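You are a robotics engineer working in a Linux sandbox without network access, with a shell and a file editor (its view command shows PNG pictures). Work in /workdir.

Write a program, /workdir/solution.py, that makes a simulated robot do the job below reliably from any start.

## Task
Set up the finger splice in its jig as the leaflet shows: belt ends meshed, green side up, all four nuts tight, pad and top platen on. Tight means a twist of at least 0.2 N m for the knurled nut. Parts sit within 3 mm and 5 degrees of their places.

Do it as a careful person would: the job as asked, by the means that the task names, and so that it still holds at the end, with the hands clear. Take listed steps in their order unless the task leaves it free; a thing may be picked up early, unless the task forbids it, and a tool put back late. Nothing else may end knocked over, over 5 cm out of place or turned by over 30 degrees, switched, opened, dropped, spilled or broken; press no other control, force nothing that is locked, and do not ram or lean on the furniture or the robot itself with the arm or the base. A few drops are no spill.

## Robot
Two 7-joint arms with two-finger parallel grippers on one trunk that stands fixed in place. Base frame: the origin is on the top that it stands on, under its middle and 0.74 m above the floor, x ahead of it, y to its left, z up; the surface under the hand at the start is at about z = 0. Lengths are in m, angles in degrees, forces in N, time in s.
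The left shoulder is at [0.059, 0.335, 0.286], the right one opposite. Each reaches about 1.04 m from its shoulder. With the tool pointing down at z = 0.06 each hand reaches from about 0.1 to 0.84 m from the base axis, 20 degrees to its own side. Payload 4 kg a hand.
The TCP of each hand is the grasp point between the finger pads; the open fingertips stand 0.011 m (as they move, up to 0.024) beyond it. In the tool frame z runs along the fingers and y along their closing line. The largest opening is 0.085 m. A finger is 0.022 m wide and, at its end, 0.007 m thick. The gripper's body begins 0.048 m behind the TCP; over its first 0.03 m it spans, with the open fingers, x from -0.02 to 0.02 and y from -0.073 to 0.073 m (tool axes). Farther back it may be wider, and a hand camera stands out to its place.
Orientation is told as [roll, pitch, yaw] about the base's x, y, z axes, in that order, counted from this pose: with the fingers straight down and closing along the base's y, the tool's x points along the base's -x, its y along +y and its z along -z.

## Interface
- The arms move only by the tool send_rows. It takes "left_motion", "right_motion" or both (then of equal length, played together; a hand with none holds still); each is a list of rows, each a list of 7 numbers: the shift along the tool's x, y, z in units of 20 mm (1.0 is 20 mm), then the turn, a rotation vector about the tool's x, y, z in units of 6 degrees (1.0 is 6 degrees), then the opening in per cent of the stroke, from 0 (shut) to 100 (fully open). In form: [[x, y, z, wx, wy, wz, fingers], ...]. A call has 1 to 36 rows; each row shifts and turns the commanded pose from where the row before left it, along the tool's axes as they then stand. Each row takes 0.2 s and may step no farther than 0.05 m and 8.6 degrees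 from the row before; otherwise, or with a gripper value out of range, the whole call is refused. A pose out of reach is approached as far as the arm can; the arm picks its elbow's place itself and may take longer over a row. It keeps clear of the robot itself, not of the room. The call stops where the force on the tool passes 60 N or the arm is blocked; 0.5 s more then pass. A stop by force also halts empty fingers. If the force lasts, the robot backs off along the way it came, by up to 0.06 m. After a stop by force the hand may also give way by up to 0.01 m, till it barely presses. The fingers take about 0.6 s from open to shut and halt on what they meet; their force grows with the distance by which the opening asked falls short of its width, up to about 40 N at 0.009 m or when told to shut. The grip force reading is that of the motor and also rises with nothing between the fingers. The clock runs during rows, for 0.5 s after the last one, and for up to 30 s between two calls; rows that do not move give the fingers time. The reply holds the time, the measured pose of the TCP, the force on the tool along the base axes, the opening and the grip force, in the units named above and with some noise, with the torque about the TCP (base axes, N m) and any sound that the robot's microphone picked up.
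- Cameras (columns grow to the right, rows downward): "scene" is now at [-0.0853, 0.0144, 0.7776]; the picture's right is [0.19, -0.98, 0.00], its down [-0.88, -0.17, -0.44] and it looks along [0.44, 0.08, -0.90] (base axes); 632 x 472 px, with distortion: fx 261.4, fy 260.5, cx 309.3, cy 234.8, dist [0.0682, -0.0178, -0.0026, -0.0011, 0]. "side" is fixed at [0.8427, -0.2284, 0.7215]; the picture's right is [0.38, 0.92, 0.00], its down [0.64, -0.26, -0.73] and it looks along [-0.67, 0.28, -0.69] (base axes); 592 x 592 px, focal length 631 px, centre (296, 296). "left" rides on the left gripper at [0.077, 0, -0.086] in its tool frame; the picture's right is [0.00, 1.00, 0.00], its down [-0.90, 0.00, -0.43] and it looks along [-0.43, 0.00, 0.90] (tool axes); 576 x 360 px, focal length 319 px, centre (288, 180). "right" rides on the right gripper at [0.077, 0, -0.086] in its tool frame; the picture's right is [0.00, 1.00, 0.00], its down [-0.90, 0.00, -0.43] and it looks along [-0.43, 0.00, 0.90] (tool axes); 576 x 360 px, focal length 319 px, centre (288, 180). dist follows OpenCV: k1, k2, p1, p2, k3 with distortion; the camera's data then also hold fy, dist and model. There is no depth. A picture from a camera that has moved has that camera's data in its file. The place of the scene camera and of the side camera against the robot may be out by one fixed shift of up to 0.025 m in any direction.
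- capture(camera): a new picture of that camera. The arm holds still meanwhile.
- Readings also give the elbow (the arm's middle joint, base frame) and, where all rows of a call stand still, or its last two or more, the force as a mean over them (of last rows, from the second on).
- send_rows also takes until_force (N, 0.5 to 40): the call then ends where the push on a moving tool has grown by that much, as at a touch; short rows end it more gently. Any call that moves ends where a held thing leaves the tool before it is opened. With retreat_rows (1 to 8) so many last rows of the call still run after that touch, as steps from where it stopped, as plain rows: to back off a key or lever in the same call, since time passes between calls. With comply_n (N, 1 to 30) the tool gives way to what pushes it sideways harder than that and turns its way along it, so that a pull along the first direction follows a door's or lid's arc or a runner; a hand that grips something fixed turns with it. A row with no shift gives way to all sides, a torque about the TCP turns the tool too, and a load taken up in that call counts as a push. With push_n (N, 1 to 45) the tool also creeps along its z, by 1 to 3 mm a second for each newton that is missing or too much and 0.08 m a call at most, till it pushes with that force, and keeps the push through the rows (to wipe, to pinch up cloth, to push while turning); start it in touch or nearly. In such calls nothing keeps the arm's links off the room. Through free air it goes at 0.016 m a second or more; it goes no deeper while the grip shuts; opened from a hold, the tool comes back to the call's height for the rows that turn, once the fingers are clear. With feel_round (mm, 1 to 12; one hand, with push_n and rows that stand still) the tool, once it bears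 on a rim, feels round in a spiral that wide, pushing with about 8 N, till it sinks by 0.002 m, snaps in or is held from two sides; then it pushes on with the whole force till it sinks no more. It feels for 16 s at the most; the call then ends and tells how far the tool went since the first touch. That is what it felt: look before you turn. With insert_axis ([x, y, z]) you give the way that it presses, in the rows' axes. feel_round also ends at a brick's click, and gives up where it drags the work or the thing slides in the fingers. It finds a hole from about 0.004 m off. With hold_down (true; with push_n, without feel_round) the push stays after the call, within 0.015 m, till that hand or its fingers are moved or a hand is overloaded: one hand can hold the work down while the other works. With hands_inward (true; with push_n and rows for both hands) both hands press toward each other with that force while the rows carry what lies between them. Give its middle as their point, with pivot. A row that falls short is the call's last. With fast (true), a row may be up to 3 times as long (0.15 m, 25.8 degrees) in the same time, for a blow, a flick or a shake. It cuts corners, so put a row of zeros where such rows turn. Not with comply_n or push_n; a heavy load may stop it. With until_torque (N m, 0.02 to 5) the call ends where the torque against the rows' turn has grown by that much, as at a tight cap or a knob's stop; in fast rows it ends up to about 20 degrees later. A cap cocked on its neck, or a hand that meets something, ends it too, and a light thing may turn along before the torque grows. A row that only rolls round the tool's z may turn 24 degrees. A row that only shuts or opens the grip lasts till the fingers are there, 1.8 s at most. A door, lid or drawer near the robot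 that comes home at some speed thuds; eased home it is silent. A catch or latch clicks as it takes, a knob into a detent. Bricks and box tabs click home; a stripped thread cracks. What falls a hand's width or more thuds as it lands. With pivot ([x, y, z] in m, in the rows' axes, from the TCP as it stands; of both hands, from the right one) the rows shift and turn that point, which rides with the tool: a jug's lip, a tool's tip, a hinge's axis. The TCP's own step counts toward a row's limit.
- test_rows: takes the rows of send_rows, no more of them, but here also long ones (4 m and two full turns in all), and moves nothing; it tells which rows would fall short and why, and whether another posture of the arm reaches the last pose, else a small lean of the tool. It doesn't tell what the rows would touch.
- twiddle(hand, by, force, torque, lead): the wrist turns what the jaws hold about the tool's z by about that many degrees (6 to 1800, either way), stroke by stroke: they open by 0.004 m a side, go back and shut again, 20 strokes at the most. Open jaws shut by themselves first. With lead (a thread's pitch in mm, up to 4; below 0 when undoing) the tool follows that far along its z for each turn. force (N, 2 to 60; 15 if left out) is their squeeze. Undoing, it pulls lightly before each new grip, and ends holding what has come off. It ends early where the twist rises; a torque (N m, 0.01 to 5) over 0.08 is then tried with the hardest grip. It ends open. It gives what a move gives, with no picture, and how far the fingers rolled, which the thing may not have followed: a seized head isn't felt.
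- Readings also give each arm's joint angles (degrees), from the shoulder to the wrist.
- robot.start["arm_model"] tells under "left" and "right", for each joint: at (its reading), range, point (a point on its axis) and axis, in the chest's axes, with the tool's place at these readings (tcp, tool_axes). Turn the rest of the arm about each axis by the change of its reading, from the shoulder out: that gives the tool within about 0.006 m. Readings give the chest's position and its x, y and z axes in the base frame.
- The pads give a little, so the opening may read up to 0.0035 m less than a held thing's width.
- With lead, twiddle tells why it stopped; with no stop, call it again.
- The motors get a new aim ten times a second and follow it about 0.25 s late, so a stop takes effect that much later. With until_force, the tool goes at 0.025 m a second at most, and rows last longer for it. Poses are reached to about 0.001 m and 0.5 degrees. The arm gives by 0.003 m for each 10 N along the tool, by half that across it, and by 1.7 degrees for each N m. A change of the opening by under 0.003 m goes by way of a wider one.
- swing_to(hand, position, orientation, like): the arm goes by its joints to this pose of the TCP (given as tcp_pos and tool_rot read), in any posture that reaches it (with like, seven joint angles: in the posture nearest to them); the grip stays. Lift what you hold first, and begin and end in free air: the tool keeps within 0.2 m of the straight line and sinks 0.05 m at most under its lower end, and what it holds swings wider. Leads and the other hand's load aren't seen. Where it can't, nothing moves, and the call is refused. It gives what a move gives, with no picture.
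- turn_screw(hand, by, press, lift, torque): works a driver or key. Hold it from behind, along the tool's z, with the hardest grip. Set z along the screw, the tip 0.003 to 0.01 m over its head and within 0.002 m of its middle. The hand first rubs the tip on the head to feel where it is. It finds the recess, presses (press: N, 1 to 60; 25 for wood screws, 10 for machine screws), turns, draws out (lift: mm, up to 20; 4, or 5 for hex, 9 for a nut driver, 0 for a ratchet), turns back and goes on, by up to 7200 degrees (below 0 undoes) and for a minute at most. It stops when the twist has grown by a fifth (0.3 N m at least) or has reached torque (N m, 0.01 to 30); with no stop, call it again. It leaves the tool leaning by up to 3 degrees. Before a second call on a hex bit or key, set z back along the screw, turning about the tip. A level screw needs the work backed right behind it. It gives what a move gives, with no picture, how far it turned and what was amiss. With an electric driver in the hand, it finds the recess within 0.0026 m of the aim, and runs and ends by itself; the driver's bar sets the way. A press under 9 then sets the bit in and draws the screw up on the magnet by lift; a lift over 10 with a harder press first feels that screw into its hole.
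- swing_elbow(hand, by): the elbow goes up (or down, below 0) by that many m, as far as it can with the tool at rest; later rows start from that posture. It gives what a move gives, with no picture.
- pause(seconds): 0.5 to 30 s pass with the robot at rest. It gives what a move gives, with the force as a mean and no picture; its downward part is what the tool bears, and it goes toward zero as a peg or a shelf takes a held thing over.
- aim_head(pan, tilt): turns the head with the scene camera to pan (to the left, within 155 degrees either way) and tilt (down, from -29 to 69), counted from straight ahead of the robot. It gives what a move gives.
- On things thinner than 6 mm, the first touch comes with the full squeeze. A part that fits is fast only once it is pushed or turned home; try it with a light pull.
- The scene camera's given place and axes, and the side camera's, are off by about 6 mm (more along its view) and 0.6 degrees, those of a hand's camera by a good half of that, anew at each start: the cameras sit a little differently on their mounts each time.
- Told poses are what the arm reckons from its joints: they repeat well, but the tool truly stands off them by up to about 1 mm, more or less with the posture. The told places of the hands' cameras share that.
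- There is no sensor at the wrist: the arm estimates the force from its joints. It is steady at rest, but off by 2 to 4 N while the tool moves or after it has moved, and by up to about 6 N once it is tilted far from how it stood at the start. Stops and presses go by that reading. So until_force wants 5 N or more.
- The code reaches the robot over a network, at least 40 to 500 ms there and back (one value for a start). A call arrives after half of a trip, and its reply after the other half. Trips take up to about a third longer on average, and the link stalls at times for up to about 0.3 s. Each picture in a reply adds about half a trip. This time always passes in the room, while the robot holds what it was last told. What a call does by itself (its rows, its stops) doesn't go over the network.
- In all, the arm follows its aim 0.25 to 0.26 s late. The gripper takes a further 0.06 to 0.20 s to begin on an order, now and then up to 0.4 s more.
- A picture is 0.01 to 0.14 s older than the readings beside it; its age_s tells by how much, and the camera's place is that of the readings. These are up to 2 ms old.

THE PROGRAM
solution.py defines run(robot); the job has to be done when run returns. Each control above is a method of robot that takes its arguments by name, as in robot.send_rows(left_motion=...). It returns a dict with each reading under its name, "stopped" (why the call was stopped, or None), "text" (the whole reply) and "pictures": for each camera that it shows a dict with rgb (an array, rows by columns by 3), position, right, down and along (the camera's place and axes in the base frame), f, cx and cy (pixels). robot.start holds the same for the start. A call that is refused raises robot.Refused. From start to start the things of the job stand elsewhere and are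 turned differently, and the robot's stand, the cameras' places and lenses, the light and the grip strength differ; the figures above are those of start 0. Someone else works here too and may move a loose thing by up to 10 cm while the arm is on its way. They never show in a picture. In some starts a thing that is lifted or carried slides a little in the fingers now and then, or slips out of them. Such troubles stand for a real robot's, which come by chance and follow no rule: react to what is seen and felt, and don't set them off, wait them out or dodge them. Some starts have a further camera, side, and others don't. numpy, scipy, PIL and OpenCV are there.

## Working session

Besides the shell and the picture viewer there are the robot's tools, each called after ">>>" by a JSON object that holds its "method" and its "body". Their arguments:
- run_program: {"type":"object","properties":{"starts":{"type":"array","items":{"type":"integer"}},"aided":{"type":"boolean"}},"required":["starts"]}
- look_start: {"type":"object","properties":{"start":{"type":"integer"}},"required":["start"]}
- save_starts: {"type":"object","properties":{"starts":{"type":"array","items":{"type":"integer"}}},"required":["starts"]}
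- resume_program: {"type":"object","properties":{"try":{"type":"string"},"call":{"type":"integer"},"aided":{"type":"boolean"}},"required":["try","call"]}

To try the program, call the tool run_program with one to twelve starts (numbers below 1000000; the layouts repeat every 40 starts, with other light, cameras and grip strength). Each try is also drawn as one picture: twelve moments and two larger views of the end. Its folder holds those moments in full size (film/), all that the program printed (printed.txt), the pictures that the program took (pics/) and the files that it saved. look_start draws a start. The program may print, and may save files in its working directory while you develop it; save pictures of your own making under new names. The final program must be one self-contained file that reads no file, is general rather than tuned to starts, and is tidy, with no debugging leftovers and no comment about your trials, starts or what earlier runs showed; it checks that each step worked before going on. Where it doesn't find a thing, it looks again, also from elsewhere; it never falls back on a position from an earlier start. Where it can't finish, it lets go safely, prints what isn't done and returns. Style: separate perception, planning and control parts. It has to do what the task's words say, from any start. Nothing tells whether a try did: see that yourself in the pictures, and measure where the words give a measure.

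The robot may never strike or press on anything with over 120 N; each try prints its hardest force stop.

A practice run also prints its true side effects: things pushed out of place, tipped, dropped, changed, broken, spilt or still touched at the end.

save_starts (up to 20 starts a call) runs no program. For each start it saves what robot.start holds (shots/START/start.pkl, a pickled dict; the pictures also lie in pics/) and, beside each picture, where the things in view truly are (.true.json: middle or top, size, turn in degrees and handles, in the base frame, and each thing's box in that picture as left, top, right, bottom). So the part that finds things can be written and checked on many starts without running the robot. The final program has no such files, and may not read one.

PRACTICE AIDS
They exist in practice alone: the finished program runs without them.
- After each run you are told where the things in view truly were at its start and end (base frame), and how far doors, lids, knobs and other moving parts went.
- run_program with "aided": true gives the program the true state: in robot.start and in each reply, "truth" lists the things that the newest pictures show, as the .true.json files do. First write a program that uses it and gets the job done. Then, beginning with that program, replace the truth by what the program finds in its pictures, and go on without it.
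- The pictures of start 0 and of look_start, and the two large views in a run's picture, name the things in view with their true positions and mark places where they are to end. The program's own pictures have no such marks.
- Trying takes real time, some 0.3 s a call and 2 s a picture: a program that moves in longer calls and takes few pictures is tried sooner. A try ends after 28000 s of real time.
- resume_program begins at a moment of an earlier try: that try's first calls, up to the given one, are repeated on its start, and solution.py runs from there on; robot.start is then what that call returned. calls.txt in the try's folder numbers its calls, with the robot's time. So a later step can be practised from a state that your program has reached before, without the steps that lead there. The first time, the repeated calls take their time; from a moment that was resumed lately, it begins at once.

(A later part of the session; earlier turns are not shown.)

```bash
cd /workdir/dev; cat src/3_perception.py
```

```text
# ======================================================================================================
# Perception
# ======================================================================================================

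def log_colours(rgb):
    """Per pixel: log of red over green, of blue over green, and of green."""
    logs = np.log(cv2.GaussianBlur(rgb.astype(np.float32), (0, 0), 0.7) + 2)
    return np.dstack([logs[..., 0] - logs[..., 1], logs[..., 2] - logs[..., 1], logs[..., 1]])


def bench_tint(rgb):
    """The bench top's colour in a picture that shows mostly bench: the camera's white balance."""
    colours = log_colours(rgb).reshape(-1, 3)
    red, blue, light = colours.T
    beige = colours[(abs(red - 0.09) < 0.13) & (abs(blue + 0.2) < 0.11) & (light > np.median(light) - 0.3)]
    return np.median(beige[:, :2], 0) if len(beige) > 500 else np.array([0.09, -0.17])


# How well a pixel fits each colour, from its log colours less those of the bench.
COLOURS = {
    'bench': lambda r, b, l: ramp(abs(r), .12, .08) * ramp(abs(b), .10, .06) * ramp(l, -1, -.8),
    'green': lambda r, b, l: ramp(r, -.45, -.7) * ramp(l, -1.8, -1.4),
    'red': lambda r, b, l: ramp(r, .45, .62) * ramp(b, -.5, -.3),
    'yellow': lambda r, b, l: ramp(b + 1.2 * np.maximum(r, 0), -.2, -.36) * ramp(r, -.25, -.1),
    'brown': lambda r, b, l: (ramp(r, .09, .15) * ramp(r, .55, .42) * ramp(abs(r + b - .07), .17, .11)
                              * ramp(l, -.2, -.35)),
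    'wood': lambda r, b, l: ramp(r, .08, .14) * ramp(r, .6, .5) * ramp(abs(r + b + .17), .22, .14),
    'metal': lambda r, b, l: ramp(b, .08, .13) * ramp(l, -.7, -.45) * ramp(r, -.3, -.2),
    'paper': lambda r, b, l: ramp(b, .03, .07) * ramp(l, -.5, -.3) * ramp(r, -.25, -.15),
    'dark': lambda r, b, l: ramp(l, -.55, -.8) * ramp(b, 0, .08) * ramp(r, -.35, -.25),
}


def told_camera(picture):
    axes = np.column_stack([picture['right'], picture['down'], picture['along']])
    return pose(picture['position'], Rotation.from_matrix(axes).as_matrix())


class View:
    """A picture with its camera's pose; cover is what is known to be in the way."""

    def __init__(self, picture, camera, tint=None, cover=None):
        self.picture = picture
        self.rgb = np.asarray(picture['rgb'])
        self.tint = bench_tint(self.rgb) if tint is None else tint
        self.camera, self.eye = camera, camera[:3, 3]
        self.cover = cover or Boxes()
        self.maps = {}

    @cached_property
    def colours(self):
        colours = log_colours(self.rgb) - np.append(self.tint, 0).astype(np.float32)
        bench = (abs(colours[..., :2]) < 0.04).all(2) & (colours[..., 2] > 4)
        colours[..., 2] -= np.percentile(colours[..., 2][bench], 60) if bench.sum() > 200 else 5.3
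        return colours

    def colour(self, name):
        if name not in self.maps:
            self.maps[name] = COLOURS[name](*self.colours.transpose(2, 0, 1)).astype(np.float32)
        return self.maps[name]

    def project(self, points):
        """Array coordinates (column, row) of points; far outside for those that are not ahead."""
        p = self.picture
        local = (points - self.eye) @ self.camera[:3, :3]
        x, y = np.moveaxis(local[..., :2] / np.maximum(local[..., 2:], 1e-3), -1, 0)
        r2 = x * x + y * y
        ahead = (local[..., 2] > 0.01) & (r2 < 3.5)
        if p.get('dist') is not None:
            k1, k2, p1, p2, k3 = p['dist']
            radial = 1 + r2 * (k1 + r2 * (k2 + r2 * k3))
            x, y = (x * radial + 2 * p1 * x * y + p2 * (r2 + 2 * x * x),
                    y * radial + p1 * (r2 + 2 * y * y) + 2 * p2 * x * y)
        pixels = np.stack([x * p['f'] + p['cx'], y * p.get('fy', p['f']) + p['cy']], -1) - 0.5
        return np.where(ahead[..., None], pixels, -1e4)

    def inside(self, pixels, border=2):
        return ((pixels > border) & (pixels < np.array(self.rgb.shape[1::-1]) - 1 - border)).all(-1)

    def shows(self, points, cover=None):
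        """For each point, whether it is in the picture with nothing known before it."""
        hiding = self.cover + cover if cover else self.cover
        return self.inside(self.project(points)) & ~hiding.hide(self.eye, points)

    def sample(self, name, points):
        pixels = np.rint(self.project(points)).astype(int)
        inside = self.inside(pixels, 0)
        return self.colour(name)[pixels[..., 1] * inside, pixels[..., 0] * inside] * inside

    def pixel_size(self, point):
        return norm(point - self.eye) / self.picture['f']


class TopView:
    """A view laid out as a map of the level plane at height z."""

    def __init__(self, view, centre, half, z, step, cover=None):
        self.view, self.step = view, step
        ticks = np.arange(-half, half, step)
        x, y = np.meshgrid(centre[0] + ticks, centre[1] + ticks)
        self.points = np.dstack([x, y, np.full_like(x, z)])
        self.pixels = view.project(self.points).astype(np.float32)
        sparse = self.points[::2, ::2]
        seen = view.shows(sparse.reshape(-1, 3), cover).reshape(sparse.shape[:2])
        self.seen = np.kron(seen, np.ones((2, 2)))[:len(x), :len(x)].astype(np.float32)

    def colour(self, name):
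        return cv2.remap(self.view.colour(name), self.pixels, None, cv2.INTER_LINEAR) * self.seen

    def stencil(self, outline, yaw, radius, grow=0.0):
        """An outline, turned and grown, as a filter kernel."""
        half = int(radius / self.step) + 1
        corners = outline @ turn(UP * yaw)[:2, :2].T / self.step
        fine = np.zeros((3 * (2 * half + 1),) * 2, np.uint8)
        corners = np.rint((corners + half) * 3 + 1).astype(np.int32)
        cv2.fillPoly(fine, [corners], 255)
        if grow:
            cv2.polylines(fine, [corners], True, 255, max(1, round(6 * grow / self.step)))
        return cv2.resize(fine, (2 * half + 1,) * 2, interpolation=cv2.INTER_AREA).astype(np.float32) / 255

    def mean_under(self, layer, kernel, window=np.s_[:, :]):
        """The layer's mean under the kernel at each place; what is not seen counts as nothing in part."""
        total, seen = (cv2.filter2D(image[window], -1, kernel, borderType=cv2.BORDER_CONSTANT)
                       for image in (layer, self.seen))
        return total / np.maximum(seen, 0.75 * kernel.sum())


def best_place(top, score_at, yaws, window=np.s_[:, :]):
    """Score, point and yaw of the best match, where score_at(yaw) is a map over the window."""
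    best = (-1.0, None, 0.0)
    for yaw in yaws:
        scores = score_at(yaw)
        index = np.unravel_index(scores.argmax(), scores.shape)
        if scores[index] > best[0]:
            best = (float(scores[index]), top.points[window][index], yaw)
    return best


def find_jig(view, centre, half):
    """Rough pose of the empty jig: a dark plate with two bright beds, bench all round. None if not seen."""
    def search(centre, half, step, yaws):
        top = TopView(view, centre, half + 0.18, 15 * MM, step)
        layers = [top.colour(name) for name in ('dark', 'metal', 'bench')]

        def score_at(yaw):
            plate = top.stencil(rectangle(300, 110), yaw, 0.18)
            beds = sum(top.stencil(rectangle(52, 90) + (78 * MM * s, 0), yaw, 0.18) for s in SIGNS)
            around = top.stencil(rectangle(300, 110), yaw, 0.18, 15 * MM) - plate
            return np.prod([top.mean_under(*pair) for pair in zip(layers, (plate - beds, beds, around))], 0)
        return best_place(top, score_at, yaws)

    score, point, yaw = search(centre, half, 5 * MM, np.arange(0, 180, 5) * DEG)
    score, point, yaw = search(point, 10 * MM, 1.5 * MM, yaw + np.arange(-4, 5) * DEG)
    return level_pose(*point[:2], 0, yaw) if score > 0.25 else None


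def find_leaflet(view, jig):
    """Pose of the leaflet, which faces one long side of the jig. None if not seen."""
    def border(margin):
        k = np.linspace(0, 1, 12)
        low, high, side = margin, 0.297 - margin, 0.21 - margin
        up, across = low + (high - low) * k, side * (2 * k - 1)
        edges = ((up, 0 * k + side), (up, 0 * k - side), (0 * k + low, across), (0 * k + high, across))
        return apply(SHEET, np.vstack([np.column_stack([x, y, 0 * k]) for x, y in edges]))

    def best(frames, margin):
        frames = np.array(frames)
        inner, outer = (view.sample('paper', border(m) @ frames[:, :3, :3].transpose(0, 2, 1)
                                    + frames[:, None, :3, 3]).mean(1) for m in (margin, -margin))
        return (inner - outer).max(), frames[(inner - outer).argmax()]

    places = itertools.product(np.arange(.08, .42, .015), np.arange(-.3, .31, .02), np.arange(-35, 36, 5) * DEG)
    places = [level_pose(x, y, 0, yaw) for x, y, yaw in places]
    score, found = max((best(jig @ level_pose(0, 0, 0, s * np.pi / 2) @ places, 14 * MM) for s in SIGNS),
                       key=lambda result: result[0])
    steps = np.arange(-5, 6)
    nudges = [level_pose(4 * MM * x, 4 * MM * y, 0, yaw * DEG) for x, y, yaw in itertools.product(*[steps] * 3)]
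    score, found = best(found @ nudges, 6 * MM)
    return found if score > 0.3 else None


def has_knob(view, frame):
    knob = apply(frame, np.column_stack([circle(6 * MM, 8), np.full(8, 33 * MM)]))
    return view.sample('dark', knob).mean() > 0.5


def find_parts(view, centre, half, cover, kinds=KINDS, floor=None):
    """Rough poses of the loose parts that lie around centre, matched by colour and outline.

    Parts are taken to lie on the bench or on their stands, with bench around them, unless floor gives
    another height to look at.
    """
    step = np.clip(view.pixel_size(np.append(centre[:2], 0)) * 1.5, 1.5 * MM, 2.5 * MM)
    top = TopView(view, centre, half, (floor or 0) + 10 * MM, step, cover)
    bench = np.minimum(top.colour('bench') + top.colour('wood'), 1)
    layers = {colour: top.colour(colour) for colour in {kind.colour for kind in kinds}}
    found = []
    for kind in kinds:
        layer = layers[kind.colour]
        area = cv2.contourArea((kind.outline / step).astype(np.float32))
        radius = norm(kind.outline, axis=1).max() + 12 * MM
        pad = int(radius / step) + 2
        blobs = cv2.connectedComponentsWithStats((layer > 0.5).astype(np.uint8))[2][1:]
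        for left, upper, width, height, size in blobs:
            if not 0.35 * area < size < 3 * area + (60 * MM / step) ** 2:
                continue
            window = np.s_[max(0, upper - pad):upper + height + pad, max(0, left - pad):left + width + pad]

            def score_at(yaw):
                body = top.stencil(kind.outline, yaw, radius)
                ring = (top.stencil(kind.outline, yaw, radius, 10 * MM)
                        - top.stencil(kind.outline, yaw, radius, 3 * MM))
                score = top.mean_under(layer, body, window) - top.mean_under(layer, ring, window)
                return score if floor else score * ramp(top.mean_under(bench, ring, window), 0.1, 0.35)

            while (layer[window] > 0.5).sum() > 0.35 * area:
                yaws = np.arange(0, 360 / kind.symmetry, 6) * DEG if kind.symmetry else [0.0]
                score, point, yaw = best_place(top, score_at, yaws, window)
                if score < 0.55:
                    break
                if kind.symmetry:
                    score, point, yaw = best_place(top, score_at, yaw + np.arange(-4, 5, 2) * DEG, window)
                foot = floor or kind.stand
                middle = foot + (kind.waist + kind.height) / 2
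                x, y, _ = view.eye + (point - view.eye) * (view.eye[2] - middle) / (view.eye[2] - point[2])
                frame = level_pose(x, y, foot, yaw)
                local = apply(inverse(level_pose(*point, yaw)), top.points[window])[..., :2]
                layer[window][(abs(local) < abs(kind.outline).max(0) + 4 * MM).all(-1)] = 0
                if kind is not TOP_PLATEN or has_knob(view, frame):
                    found.append(Part(kind, frame, 4 * view.pixel_size(point)))
    return found


def bare_bench(view, points, cover):
    """For each point, whether the view shows bare bench there."""
    return view.shows(points, cover) & (view.sample('bench', points) > 0.5)


def edge_points(outline, z_of, spacing):
    """Rows of point and outward direction along a closed outline; z_of(middle, outward) is an edge's height."""
    rows = []
    for start, end in zip(outline, np.roll(outline, -1, 0)):
        length = norm(end - start)
        outward = np.array([end[1] - start[1], start[0] - end[0]]) / length
        z = z_of((start + end) / 2, outward)
        margin = min(2.5 * MM / length, 0.5)
        if z is not None:
            rows += [(*(start + (end - start) * k), z, *outward, 0)
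                     for k in np.linspace(margin, 1 - margin, max(1, int(length / spacing)))]
    return np.reshape(rows, (-1, 6))


def part_edges(kind):
    """The edges of a part that an eye (in its frame) sees well, by the colour on their inner side."""
    def edges(eye):
        def outline_height(middle, outward):
            return kind.waist if kind.sides_alike and (eye[:2] - middle) @ outward > 0 else kind.height
        rims = [edge_points(circle(kind.bore / 2, 20)[::-1] + (x, 0), lambda *_: kind.height, 1)
                for x in kind.holes]
        rows = np.vstack([edge_points(kind.outline, outline_height, 3 * MM), *rims])
        if kind is TOP_PLATEN:
            rows = rows[~KNOB.grown(2 * MM).hide(eye, rows[:, :3])]
        return {kind.colour: rows}
    return edges


def jig_edges(eye):
    """The far top edges of the jig's base, and the top edges of its beds."""
    base = edge_points(rectangle(300.2, 109.9), lambda middle, outward:
                       9.25 * MM if (eye[:2] - middle) @ outward < 0 else None, 4 * MM)
    beds = np.vstack([edge_points(rectangle(51.8, 89.9) + (78.1 * MM * s, 0), lambda *_: 20 * MM, 2.5 * MM)
                      for s in SIGNS])
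    base = base[~(JIG_BEDS + JIG_FITTINGS).grown(1.5 * MM).hide(eye, base[:, :3])]
    beds = beds[~JIG_FITTINGS.grown(1 * MM).hide(eye, beds[:, :3])]
    return {'dark': base, 'metal': beds}


def measure_edges(view, frame, rows, colour, reach):
    """Looks along each edge point's normal in the picture. Gives the pixel found, the normal, the contrast."""
    points, outward = apply(frame, rows[:, :3]), rows[:, 3:] @ frame[:3, :3].T
    pixels = view.project(points)
    along = view.project(points + 1e-4 * np.cross(frame[:3, 2], outward)) - pixels
    along /= norm(along, axis=1)[:, None] + 1e-12
    normal = along[:, ::-1] * (1, -1)
    normal *= np.sign(((view.project(points + 1e-4 * outward) - pixels) * normal).sum(1))[:, None]
    offsets = np.arange(-reach - 3, reach + 3.01, 0.5)
    places = (pixels[:, None] + offsets[:, None] * normal[:, None]
              + np.array([-1, 0, 1])[:, None, None, None] * along[:, None])

    def profile(image):
        return map_coordinates(image, (places[..., 1], places[..., 0]), float, 1, 'nearest').mean(0)

    slope = 2 * norm([gaussian_filter1d(profile(view.rgb[..., c]), 1.5, 1, 1) for c in range(3)], axis=0)
    own = profile(view.colour(colour))
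    inner, outer = np.roll(own, 5, 1), np.roll(own, -5, 1)
    strength = slope * (0.1 + inner) * (1.4 - outer) * np.exp(-0.5 * (offsets / (1.5 * reach)) ** 2)
    peak = (slope >= np.roll(slope, 1, 1)) & (slope > np.roll(slope, -1, 1)) & (abs(offsets) <= reach)
    index, k = np.arange(len(rows)), (strength * peak).argmax(1).clip(1, len(offsets) - 2)
    before, at, after = (slope[index, k + d] for d in (-1, 0, 1))
    offset = offsets[k] + 0.25 * (before - after) / np.minimum(before - 2 * at + after, -1e-6)
    contrast = at * peak[index, k] * (inner[index, k] > 0.2)
    return pixels + offset[:, None] * normal, normal, contrast


@dataclass
class Fit:
    pose: np.ndarray
    share: float                    # of the edge points in view that lie on an edge of the picture
    count: int

    @property
    def good(self):
        return self.share > 0.6 and self.count >= 15


def fit_edges(view, edges, expected, spread, cover=None, start=None, reach=8):
    """Moves a model until its edges lie on those of the picture.

    spread holds how far it may be from the expected pose: along and about the axes of that pose.
    """
    spread = np.array(spread)
    values = np.zeros(6)
    if start is not None:
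        offset = inverse(expected) @ start
        values = np.append(offset[:3, 3], turn_vector(offset[:3, :3]))
    for radius in (reach, 0.6 * reach, 3, 2):
        frame = expected @ small_pose(values)
        groups = {colour: rows[view.shows(apply(frame, rows[:, :3]), cover)]
                  for colour, rows in edges(apply(inverse(frame), view.eye)).items()}
        points = np.vstack(list(groups.values()))[:, :3]
        if len(points) < 10:
            return Fit(frame, 0.0, 0)
        found, normal, contrast = (np.concatenate(column) for column in zip(
            *[measure_edges(view, frame, rows, colour, radius) for colour, rows in groups.items() if len(rows)]))

        def misses(values):
            return ((view.project(apply(expected @ small_pose(values), points)) - found) * normal).sum(1)

        for scale in np.linspace(0.5 * radius, 0.2 * radius, 4):
            miss = misses(values)
            slopes = np.column_stack([(misses(values + 1e-5 * axis) - miss) / 1e-5 for axis in np.eye(6)])
            weights = ramp(contrast, 4, 12) / (1 + (miss / scale) ** 2) ** 2 / 0.7 ** 2
            matrix = slopes.T * weights @ slopes + np.diag(spread ** -2.0)
            values -= np.linalg.solve(matrix, slopes.T * weights @ miss + values / spread ** 2)
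    on_edge = (abs(misses(values)) < 1.2) & (contrast > 5)
    return Fit(expected @ small_pose(values), on_edge.mean(), int(on_edge.sum()))


def spread_of(x, y, z, roll, pitch, yaw):
    """A spread given in mm and degrees."""
    return np.array([x * MM, y * MM, z * MM, roll * DEG, pitch * DEG, yaw * DEG])


def best_fit(view, kind, expected, spread, starts, cover=None, reach=8):
    """The best of the fits from several starts (offsets from the expected pose); a clear one ends it."""
    best = None
    if not kind.symmetry:
        spread = spread * (1, 1, 1, 1, 1, 1e-3)
    for start in starts:
        fit = fit_edges(view, part_edges(kind), expected, spread, cover, expected @ start, reach)
        if best is None or fit.share * fit.count > best.share * best.count:
            best = fit
        if best.good and best.share > 0.9:
            break
    return best


def fit_jig(view, expected, cover=None, reach=8):
    return fit_edges(view, jig_edges, expected, spread_of(4, 4, 3, 0.4, 0.4, 1.5), cover, reach=reach)


def fit_lying(view, part, cover=None):
    """Exact pose of a part at rest: level on the bench or on its stand if that fits, else as it leans."""
    kind, here = part.kind, [pose()]
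    middle = apply(part.pose, UP * kind.height / 2)
    fits = []
    for foot in {0.0, kind.stand, part.pose[2, 3]}:
        x, y, _ = view.eye + (middle - view.eye) * (view.eye[2] - foot - kind.height / 2) / (view.eye[2] - middle[2])
        fits.append(best_fit(view, kind, level_pose(x, y, foot, yaw_of(part.pose)),
                             spread_of(10, 10, 0.1, 0.1, 0.1, 10), here, cover))
    level = max(fits, key=lambda fit: fit.share)
    if level.share > 0.85 or kind is NUT:
        return level
    leans = [pose()] + [small_pose(spread_of(0, 0, 4, *angles, 0))
                        for angles in ((12, 0), (-12, 0), (0, 10), (0, -10))]
    leaning = best_fit(view, kind, level.pose, spread_of(10, 10, 15, 20, 20, 10), leans, cover, 10)
    return leaning if leaning.share > level.share + 0.12 else level


def fit_held(view, kind, expected):
    """Exact pose of a part between the jaws, where it can slide along them and swivel about their line."""
    if kind is NUT:
        spread = spread_of(4, 1.5, 0.3, 0.3, 1, 1)
    else:
        spread = spread_of(4, 1.5, 1, 0.4, 2, 1)
    fit = best_fit(view, kind, expected, spread, [pose()])
    if fit.good and fit.share > 0.8:
        return fit
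    slides = [small_pose(spread_of(x, 0, z, 0, pitch, 0))
              for x, z, pitch in itertools.product((0, 6, -6), (0, -4), (0, 10, -10))]
    slid = best_fit(view, kind, expected, spread_of(10, 1.5, 6, 1, 20, 1), slides, reach=12)
    return slid if slid.share > fit.share + 0.1 else fit


def calibrate(told_mount, sightings):
    """A hand camera's true pose in the tool frame, and the jig's pose.

    Each sighting holds the tool's pose and the jig's pose in the camera's frame.
    """
    marks = np.column_stack([rectangle(160, 90), np.full(4, 20 * MM)])
    tool, seen = sightings[0]
    first = tool @ told_mount @ seen

    def unpack(values):
        return (told_mount @ small_pose(values[:6]),
                level_pose(*first[:2, 3] + values[6:8], 0, yaw_of(first) + values[8]))

    def misses(values):
        mount, jig = unpack(values)
        errors = [apply(tool @ mount @ seen, marks) - apply(jig, marks) for tool, seen in sightings]
        return np.append(np.ravel(errors) / (0.5 * MM), values[:6] / spread_of(4, 4, 4, 0.4, 0.4, 0.4))

    return unpack(least_squares(misses, np.zeros(9), x_scale=1e-3).x)


class World:
    """What is known of the things on the bench."""

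    def __init__(self):
        self.jig = None
        self.leaflet = None
        self.seats = jig_seats()
        self.parts = []
        self.close_view = None      # the latest view that gave exact poses

    @property
    def seated(self):
        return sum((seat.kind.solid.at(self.jig @ seat.pose) for seat in self.seats if seat.filled), Boxes())

    @property
    def built(self):
        """The jig with the parts that sit in it."""
        return Boxes() if self.jig is None else JIG.at(self.jig) + self.seated

    @property
    def leaflet_solid(self):
        return Boxes() if self.leaflet is None else LEAFLET.at(self.leaflet)

    @property
    def fixtures(self):
        return self.built + self.leaflet_solid

    def loose(self, kind):
        return [part for part in self.parts if part.kind is kind]

    def loose_solid(self, but=None, exact=False):
        return sum((part.solid for part in self.parts if part is not but and not (exact and part.blur)), Boxes())

    def clutter(self, part, tool, opening):
        """The share of the ground under the open fingertips that is seen not to be bare bench."""
        if part.blur or part.pose[2, 3] > 3 * MM:
            return 0.0
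        tips = apply(tool, [(x * MM, side * (opening / 2 + y * MM), finger_reach(opening))
                            for x in (-11, 0, 11) for y in (1, 5, 9) for side in SIGNS]) * (1, 1, 0)
        view = self.close_view
        return np.mean(view.shows(tips, part.solid.grown(1 * MM)) & (view.sample('bench', tips) < 0.3))

    def note(self, view, centre, half):
        """Takes in the loose parts that a view shows around centre."""
        kinds = [kind for kind in KINDS if any(seat.kind is kind and not seat.filled for seat in self.seats)]
        fixtures = self.fixtures
        found = find_parts(view, centre, half, fixtures, kinds)
        for part in [part for part in found if part.blur < 3.5 * MM]:
            others = sum((other.solid for other in found if other is not part), fixtures)
            fit = fit_lying(view, part, others)
            if fit.good:
                part.pose, part.blur, self.close_view = fit.pose, 0.0, view
            elif fit.count > 0.5 * len(part.kind.outline):
                part.blur = 6 * MM

        def outdated(part):
            place = part.pose[:3, 3] + UP * part.kind.height
            corners = place + np.column_stack([circle(15 * MM + part.blur, 6), np.zeros(6)])
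            return (abs(place[:2] - centre[:2]).max() < half - 30 * MM and view.shows(corners, fixtures).all()
                    and 4 * view.pixel_size(place) < max(1.2 * part.blur, 3.5 * MM))

        def same(a, b):
            return a.kind is b.kind and gap(a.pose, b.pose)[0] < 15 * MM + a.blur + b.blur

        kept = [old for old in self.parts if not outdated(old)
                and not any(same(old, new) and new.blur <= old.blur for new in found)]
        self.parts = kept + [new for new in found if not any(same(old, new) for old in kept)]
```

```bash
cd /workdir/dev; cat src/4_planning.py src/5_control.py
```

```text
# ======================================================================================================
# Planning
# ======================================================================================================

CARRY_HEIGHT = 70 * MM              # of a part's foot; clears all that lies on the bench or in the jig
RELEASE_PLAY = 4 * MM


class Chain:
    """An arm's joints, and the way in which they follow a path of the tool."""

    def __init__(self, model, chest):
        self.zero, self.limits = np.radians(model['at']), np.radians(model['range'])
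        self.points = apply(chest, model['point'])
        axes = np.array(model['axis']) @ chest[:3, :3].T
        self.axes = axes / norm(axes, axis=1)[:, None]
        self.tool = chest @ pose(model['tcp'], np.transpose(model['tool_axes']))
        self.shoulder = np.append(self.points[0, :2], self.points[1, 2])
        self.column = Boxes.post(*self.shoulder[:2], 47 * MM, self.shoulder[2] + 50 * MM)
        aside = level_pose(*self.shoulder[:2], 0, np.sign(self.shoulder[1]) * 65 * DEG)
        self.parked = aside @ level_pose(0.45, 0, 0.33, np.pi) @ pose(axes=POINTING_DOWN)
        upper, lower = norm(np.diff(self.points[[1, 3, 5]], axis=0), axis=1)
        bends = np.array([self.limits[3, 1] - 1 * DEG, 14 * DEG])
        self.near, self.far = np.sqrt(upper ** 2 + lower ** 2 + 2 * upper * lower * np.cos(bends))

    def forward(self, joints):
        """The tool's pose, and each joint's point and axis."""
        spin, shift, points, axes = np.eye(3), np.zeros(3), [], []
        for point, axis, angle in zip(self.points, self.axes, joints - self.zero):
            points.append(spin @ point + shift)
            axes.append(spin @ axis)
            spin = spin @ turn(axis * angle)
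            shift = points[-1] - spin @ point
        return pose(shift, spin) @ self.tool, np.array(points), np.array(axes)

    def follow(self, joints, path):
        """The joint angles along a path, by the least joint motion; None if they leave their good range."""
        margins = np.array([4, 4, 55, 0.5, 55, 3, 6]) * DEG
        low = np.minimum(self.limits[:, 0] + margins, joints - 0.2 * DEG)
        high = np.maximum(self.limits[:, 1] - margins, joints + 0.2 * DEG)
        trail = []
        for target in path:
            for _ in range(2):
                tool, points, axes = self.forward(joints)
                error = np.append(target[:3, 3] - tool[:3, 3], turn_vector(target[:3, :3] @ tool[:3, :3].T))
                rates = np.hstack([np.cross(axes, tool[:3, 3] - points), axes])
                step = rates @ np.linalg.solve(rates.T @ rates + 1e-6 * np.eye(6), error)
                joints = joints + step
            if abs(step).max() > 0.1 or (joints < low).any() or (joints > high).any():
                return None
            trail.append(joints)
        return trail

    def links(self, joints):
        shoulder, elbow, wrist = self.forward(joints)[1][[1, 3, 5]]
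        return Boxes.rod(shoulder, elbow, 0.048) + Boxes.rod(elbow, wrist, 0.045)

    def strain(self, *tools):
        """A cost that grows toward the ends of the arm's reach, and is infinite beyond them."""
        spans = [norm(apply(tool, WRIST) - self.shoulder) for tool in tools]
        spare = min(min(spans) - self.near, self.far - max(spans))
        return 0.8 * max(0.0, 1 - spare / 0.04) if spare > 0 else np.inf

    def azimuth(self, tool):
        x, y, _ = apply(tool, WRIST) - self.shoulder
        return np.arctan2(y, x)

    def twist(self, tool):
        """How far the hand is turned from the middle of its range, where its camera is on the outside."""
        return wrapped(yaw_of(tool) - self.azimuth(tool))

    def upright(self, point, twist):
        """The pose of the tool pointing down at a point, with that twist."""
        tool = pose(point, POINTING_DOWN)
        return pose(point, turn(UP * (twist - self.twist(tool))) @ POINTING_DOWN)


def sweep(start, end, centre, angle, bend):
    """Poses from start to end that turn by angle about the vertical.

    The wrist goes straight with bend 0, and on an arc round centre with bend 1.
    """
    ends = [complex(*(apply(frame, WRIST) - centre)[:2]) for frame in (start, end)]
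    swing = np.angle(ends[1] / ends[0])
    lean = turn_vector(turn(-UP * angle) @ end[:3, :3] @ start[:3, :3].T)

    def at(k):
        arc = (abs(ends[0]) * (1 - k) + abs(ends[1]) * k) * np.exp(1j * (np.angle(ends[0]) + swing * k))
        wrist = (ends[0] * (1 - k) + ends[1] * k) * (1 - bend) + arc * bend
        axes = turn(UP * angle * k) @ turn(lean * k) @ start[:3, :3]
        x, y = (centre - axes @ WRIST)[:2] + (wrist.real, wrist.imag)
        return pose((x, y, start[2, 3] * (1 - k) + end[2, 3] * k), axes)

    speed = 6 * norm(np.diff([at(k)[:3, 3] for k in np.linspace(0, 1, 7)], axis=0), axis=1).max()
    count = int(max(speed / (42 * MM), np.hypot(angle, norm(lean)) / (7.5 * DEG))) + 1
    return [at(k) for k in np.arange(1, count + 1) / count]


def orbit(tool, axis_frame, angle, pitch=0.0):
    """Poses that carry the tool round a frame's z axis by angle, rising by pitch for each turn."""
    count = int(abs(angle) / (8.2 * DEG)) + 1
    local = inverse(axis_frame) @ tool
    return [axis_frame @ level_pose(0, 0, pitch * a / (2 * np.pi), a) @ local
            for a in angle * np.arange(1, count + 1) / count]


def above(frame):
    """A part's pose, lifted to where it is carried."""
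    return shifted(frame, UP * max(CARRY_HEIGHT - frame[2, 3], 35 * MM))


@dataclass(eq=False)
class Grip:
    """A way to hold a part."""
    kind: Kind
    hold: np.ndarray                # the tool in the part's frame
    play: float = 0.0               # between each open jaw and the part
    cost: float = 0.0

    @property
    def opening(self):
        return self.kind.width + 2 * self.play

    @cached_property
    def hand(self):
        """The hand on its way down and as it shuts, in the tool frame."""
        return gripper(self.opening) + fingers(self.kind.width)

    @property
    def load(self):
        return self.kind.solid.at(inverse(self.hold))


@lru_cache
def grips_of(kind, lean):
    """The grips of a kind of part with the tool leaning about its closing line, away from its camera."""
    half_finger = 11 * MM
    axes = turn((0, lean, 0)) @ POINTING_DOWN
    corner = np.array([half_finger * (1 - lean / (45 * DEG)), 0, kind.tip_height])
    tool = pose(corner + axes @ (half_finger, 0, -finger_reach(kind.width)), axes)
    yaws = np.arange(0, 360, 180 if kind.symmetry else 15) * DEG
    return [Grip(kind, level_pose(place, 0, 0, yaw) @ tool, 7 * MM, 4 * lean + 0.25 * rank)
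            for rank, place in enumerate(kind.grip_places) for yaw in yaws]


@dataclass(eq=False)
class Plan:
    """How an arm takes a part to a goal."""
    arm: object
    part: Part
    grip: Grip
    goal: np.ndarray                # the part's pose there
    seated: bool                    # whether the goal is its seat, or a stop on the bench
    approach: list                  # legs, each a list of tool poses
    path: list                      # all tool poses of the plan


class Space:
    """The room in which one arm moves, while the other is parked."""

    def __init__(self, world, arm, other):
        self.world, self.arm, self.chain = world, arm, arm.chain
        far_arm = other.chain
        self.leaflet = world.leaflet_solid.grown(4 * MM)
        robot = (TRUNK + self.chain.column + far_arm.column + gripper(FULL_OPENING).at(far_arm.parked)
                 + Boxes.rod(far_arm.shoulder + 0.1 * UP, apply(far_arm.parked, WRIST), 0.05))
        upright = self.leaflet + robot.grown(4 * MM)
        self.solid = upright + world.built
        self.wide = upright.grown(14 * MM) + world.built

    def trail(self, joints, path, body, solid):
        """The joint angles at the end of a path, or None if the arm cannot go it with that body."""
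        if body.at(*path).touch(solid):
            return None
        trail = self.chain.follow(joints, path)
        if trail is None or sum(map(self.chain.links, trail[::-3]), Boxes()).touch(self.leaflet):
            return None
        return trail[-1]

    def detours(self, start, end):
        """Yields the poses to pass between start and end: none, above them, or beside one of them."""
        yield []
        for height in (0.2, 0.36):
            yield [shifted(frame, UP * (height - frame[2, 3])) for frame in (start, end) if frame[2, 3] < height]
        sides = [shifted(frame, (x, y, 0.05)) for frame in (start, end) for x, y in circle(0.16, 8)]
        sides.sort(key=lambda side: gap(start, side)[0] + gap(side, end)[0])
        yield from ([side] for side in sides if self.chain.strain(side) < 0.5)

    def routes(self, joints, start, end, body):
        """Yields legs from start to end, the plainest first, with the joint angles at their end."""
        chain = self.chain
        solid = self.solid if body.at(start, end).touch(self.wide) else self.wide
        for stops, bend, other_way in itertools.product(self.detours(start, end), (1, 0), (False, True)):
            legs = []
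            for first, last in zip([start] + stops, stops + [end]):
                angle = wrapped(yaw_of(last) - yaw_of(first))
                if abs(angle) > 20 * DEG:
                    angle = (chain.twist(last) - chain.twist(first)
                             + wrapped(chain.azimuth(last) - chain.azimuth(first)))
                    angle -= other_way * np.copysign(2 * np.pi, angle)
                legs.append(sweep(first, last, chain.shoulder, angle, bend))
            reached = self.trail(joints, sum(legs, []), body, solid)
            if reached is not None:
                yield legs, reached

    def route(self, end):
        """Legs that take the arm, with what it holds, to a tool pose; None if there are none."""
        return next(self.routes(self.arm.joints, self.arm.tool, end, self.arm.body), (None,))[0]

    def dip_cost(self, hand, tool, hover):
        """What it costs to lower the hand from hover to tool; infinite if it does not fit there."""
        cost = self.chain.strain(tool, hover)
        if np.isinf(cost):
            return cost
        hand = hand.at(tool, hover)
        if hand.touch(self.wide):
            cost += np.inf if hand.touch(self.solid) else 0.7
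        return cost + 0.05 * self.chain.twist(tool) ** 2

    def grasp(self, part, grip):
        """The cost of taking a part with a grip, and the grip, narrower where that is needed."""
        tool, hover = part.pose @ grip.hold, above(part.pose) @ grip.hold
        cost = self.dip_cost(grip.hand, tool, hover)
        if np.isinf(cost):
            return cost, grip
        distance, angle = gap(self.arm.tool, hover)
        cost += distance + 0.03 * angle + 0.3 * (part.blur > 0) + 0.3 * self.arm.parked
        if part.blur:
            return cost + grip.cost, grip
        others = self.world.loose_solid(but=part, exact=True).grown(1 * MM)
        options = [(np.inf if option.hand.at(tool).touch(others) else
                    option.cost + 4 * self.world.clutter(part, tool, option.opening), option)
                   for option in (grip, replace(grip, play=2.5 * MM, cost=grip.cost + 0.5))]
        extra, grip = min(options, key=lambda option: option[0])
        return cost + extra, grip

    def placing_cost(self, grip, goal):
        return self.dip_cost(replace(grip, play=RELEASE_PLAY).hand, goal @ grip.hold, above(goal) @ grip.hold)

    def carry(self, joints, start, grip, goals):
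        """Goal, legs and way down for a part held at the tool pose start; None if there is no way."""
        body = gripper(grip.kind.width) + grip.load
        costs = [self.placing_cost(grip, goal) + np.dot(gap(start, goal @ grip.hold), (1, 0.1)) for goal in goals]
        for goal in [goals[k] for k in np.argsort(costs)[:3] if np.isfinite(costs[k])]:
            hover = above(goal) @ grip.hold
            down = line(hover, goal @ grip.hold)
            for legs, reached in itertools.islice(self.routes(joints, start, hover, body), 2):
                if self.chain.follow(reached, down + line(down[-1], hover)):
                    return goal, legs, down
        return None


class Planner:
    """Chooses arm, grip and route."""

    def __init__(self, world, arms):
        self.world, self.arms = world, arms
        self.failures = []          # tool poses at which a grasp went wrong

    def space(self, arm):
        return Space(self.world, arm, next(other for other in self.arms if other is not arm))

    def choices(self, parts, leans, goals):
        """The cheapest ways to take one of the parts, as (space, part, grip)."""
        choices = []
        for space, part, lean in itertools.product(map(self.space, self.arms), parts, leans):
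            for grip in grips_of(part.kind, lean):
                cost, grip = space.grasp(part, grip)
                if np.isfinite(cost):
                    cost += min(space.placing_cost(grip, goal) for goal in goals[::1 + len(goals) // 12])
                    cost += 2 * sum(max(np.divide(gap(part.pose @ grip.hold, failure), (6 * MM, 20 * DEG))) < 1
                                    for failure in self.failures)
                    choices.append((cost, space, part, grip))
        choices.sort(key=lambda choice: choice[0])
        return [choice[1:] for choice in choices[:30] if np.isfinite(choice[0])]

    def plans(self, parts, leans, goals, seated):
        """Yields plans that take one of the parts to one of the goals, the best first."""
        for space, part, grip in self.choices(parts, leans, goals):
            arm, hover = space.arm, above(part.pose) @ grip.hold
            dip = line(hover, part.pose @ grip.hold) + line(part.pose @ grip.hold, hover)
            body = gripper(max(grip.opening, arm.width))
            for legs, joints in itertools.islice(space.routes(arm.joints, arm.tool, hover, body), 2):
                lifted = arm.chain.follow(joints, dip)
                carry = lifted and space.carry(lifted[-1], hover, grip, goals)
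                if carry:
                    goal, onward, down = carry
                    yield Plan(arm, part, grip, goal, seated, legs, sum(legs + [dip] + onward + [down], []))
                    break

    def seat_poses(self, seat):
        return like_poses(seat.kind, self.world.jig @ seat.pose)

    def direct_plans(self, parts, seat):
        """Plans that take a part straight to its seat. A nut has to be held upright, to be turned."""
        leans = (0.0,) if seat.kind is NUT else tuple(np.arange(0, 41, 10) * DEG)
        return self.plans(parts, leans, self.seat_poses(seat), True)

    def fetch_plans(self, parts, seat, view):
        """Plans that move a part to a stop on the bench, from where it can be taken to its seat."""
        stops = self.free_stops(seat, view)
        return self.plans(parts, tuple(np.arange(0, 61, 10) * DEG), stops, False) if stops else iter(())

    def free_stops(self, seat, view):
        """Poses on bare bench, near the jig, from which an upright hand takes a part to this seat with ease."""
        kind, world = seat.kind, self.world
        taken = world.fixtures + world.loose_solid()
        reach = abs(kind.outline).max(0) + (15 * MM, 27 * MM)
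        room = Boxes((0, 0, 0.02), np.eye(3), (*reach, 0.02))
        floor = np.array([(x, y, 0) for x in np.linspace(-1, 1, 15) * reach[0]
                          for y in np.linspace(-1, 1, 7) * reach[1]])
        served = [(space, grip) for space in map(self.space, self.arms) for grip in grips_of(kind, 0.0)[:2]
                  if any(np.isfinite(space.placing_cost(grip, goal)) for goal in self.seat_poses(seat))]
        places = apply(world.jig, [(x, y, 0) for x, y in itertools.product(np.arange(-.45, .46, .03), repeat=2)])
        stops, used = [], []
        for place in sorted(places[places[:, 0] > 0.12], key=lambda place: norm(place - world.jig[:3, 3])):
            if len(used) < 6 and all(norm(place - other) > 0.1 for other in used):
                frames = like_poses(kind, level_pose(*place, yaw_of(world.jig)))
                if kind.symmetry:
                    frames = [frames[0] @ level_pose(0, 0, 0, yaw * DEG) for yaw in range(0, 360, 30)]
                frames = [frame for frame in frames if not room.at(frame).touch(taken)
                          and bare_bench(view, apply(frame, floor), taken).all()]
                if any(space.placing_cost(grip, frame) < 0.5 for space, grip in served for frame in frames):
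                    used.append(place)
                    stops += frames
        return stops
# ======================================================================================================
# Control
# ======================================================================================================

ROWS_PER_CALL = 36
PARKED_JOINTS = [-65, 19, 0, 79, 0, 82, 0]


class Trouble(Exception):
    """A step did not work."""


class GivingUp(Exception):
    """A step did not work, though it was tried in all the ways there are."""


class Arm:
    """One arm with its gripper and its camera. Each move starts from the measured pose."""

    def __init__(self, robot, side):
        self.robot, self.side = robot, side
        start = robot.start
        self.chain = Chain(start['arm_model'][side], pose(start['chest position'], np.transpose(start['chest axes'])))
        self.read(start)
        self.mount = inverse(self.tool) @ told_camera(start['pictures'][side])
        self.jaws = FULL_OPENING    # the opening asked
        self.grip = None            # how it holds a part
        self.least_width = 0.0      # under which the part is gone
        self.parked = False
        self.tint = None

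    def read(self, reply):
        angles = reply[f'{self.side}_tool_rot']
        axes = Rotation.from_euler('xyz', angles, degrees=True).as_matrix() @ POINTING_DOWN
        self.tool = pose(reply[f'{self.side}_tcp_pos'], axes)
        self.joints = np.radians(reply[f'{self.side}_joint angles'])
        self.width = reply[f'{self.side}_width']
        return reply

    @property
    def body(self):
        hand = gripper(self.width)
        return hand + self.grip.load if self.grip else hand

    @property
    def load_pose(self):
        return self.tool @ inverse(self.grip.hold)

    def look(self):
        picture = self.robot.capture(camera=self.side)['pictures'][self.side]
        return View(picture, self.tool @ self.mount, self.tint, fingers(self.width).grown(2 * MM).at(self.tool))

    def rows(self, path, opening):
        steps = [inverse(here) @ there for here, there in zip([self.tool] + path, path)]
        percent = float(np.clip(100 * opening / FULL_OPENING, 0, 100))
        return [[*map(float, step[:3, 3] / (20 * MM)), *map(float, turn_vector(step[:3, :3]) / (6 * DEG)), percent]
                for step in steps]

    def can_go(self, path, opening):
        """Whether the robot itself finds the path in reach and clear of its own body."""
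        sparse = path[::-1][::1 + len(path) // ROWS_PER_CALL][::-1]
        try:
            return 'fall short' not in self.robot.test_rows(**{f'{self.side}_motion': self.rows(sparse, opening)})['text']
        except self.robot.Refused:
            return False

    def send(self, path, **options):
        """Runs a path; gives why it was stopped, or None."""
        self.parked = False
        rows = self.rows(path, self.jaws)
        for first in range(0, len(rows), ROWS_PER_CALL):
            motion = {f'{self.side}_motion': rows[first:first + ROWS_PER_CALL]}
            stopped = self.read(self.robot.send_rows(**motion, **options))['stopped']
            if self.grip and (self.width < self.least_width or 'left the tool' in (stopped or '')):
                name, self.grip = self.grip.kind.name, None
                raise Trouble(f'the {name} slipped out of the {self.side} hand')
            if stopped:
                return stopped
        return None

    def go(self, *legs):
        for leg in legs:
            stopped = self.send(leg + leg[-1:])
            distance, angle = gap(self.tool, leg[-1])
            if stopped or distance > 12 * MM or angle > 4 * DEG:
                raise Trouble(f'the {self.side} arm did not get where it was sent')

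    def error(self, target):
        """How far the tool is from a pose, in units of what the arm can hold."""
        x, y, z = (target - self.tool)[:3, 3]
        return max(np.hypot(x, y) / (0.45 * MM), abs(z) / (0.8 * MM), gap(self.tool, target)[1] / (0.5 * DEG))

    def settle(self, target, tolerance=1.0):
        """Goes a short way to a pose, and takes out what is left of the error."""
        for _ in range(3):
            if self.error(target) < tolerance:
                return
            self.go(line(self.tool, target, 20 * MM))

    def feel(self, target, force, step=5 * MM):
        """Goes toward a pose until it touches something; tells whether it did."""
        return bool(self.send(line(self.tool, target, step) + [target], until_force=force))

    def rise(self, height):
        self.go(line(self.tool, shifted(self.tool, UP * height)))

    def set_jaws(self, opening):
        self.grip = None
        if abs(opening - self.jaws) > 0.5 * MM:
            self.jaws = opening
            self.send([self.tool] * 3)

    def shut(self, grip):
        """Shuts the jaws on a part; tells whether they hold something of its width."""
        kind = grip.kind
        self.set_jaws(0.0 if kind.squeeze == 1 else kind.width - kind.squeeze * 9 * MM)
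        if -4 * MM < self.width - kind.width < 2 * MM:
            self.grip, self.least_width = grip, max(self.width - 3.5 * MM, (self.width + self.jaws) / 2)
        return self.grip is not None

    def release(self):
        self.set_jaws(min(self.width + 2 * RELEASE_PLAY + 1 * MM, FULL_OPENING))

    def raise_elbow(self):
        """Brings the elbow back to the top of its circle, from where the arm turns farthest both ways."""
        if abs(self.joints[[2, 4]]).max() > 25 * DEG:
            with contextlib.suppress(self.robot.Refused):
                self.read(self.robot.swing_elbow(hand=self.side, by=0.3))

    def swing_to_parked(self):
        angles = Rotation.from_matrix(self.chain.parked[:3, :3] @ POINTING_DOWN).as_euler('xyz', degrees=True)
        self.read(self.robot.swing_to(hand=self.side, position=self.chain.parked[:3, 3].tolist(),
                                      orientation=angles.tolist(), like=PARKED_JOINTS))

    def twiddle(self, angle, torque):
        """Turns a nut clockwise by up to angle. Gives the torque at which it stopped, or None."""
        text = self.read(self.robot.twiddle(hand=self.side, by=float(angle / DEG), force=15, torque=torque,
                                            lead=PITCH / MM))['text']
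        self.jaws = self.width
        slipped = re.search(r'at about ([\d.]+) N m', text)
        if slipped:
            return float(slipped.group(1))
        return torque if 'rose to the torque asked for' in text else None
```

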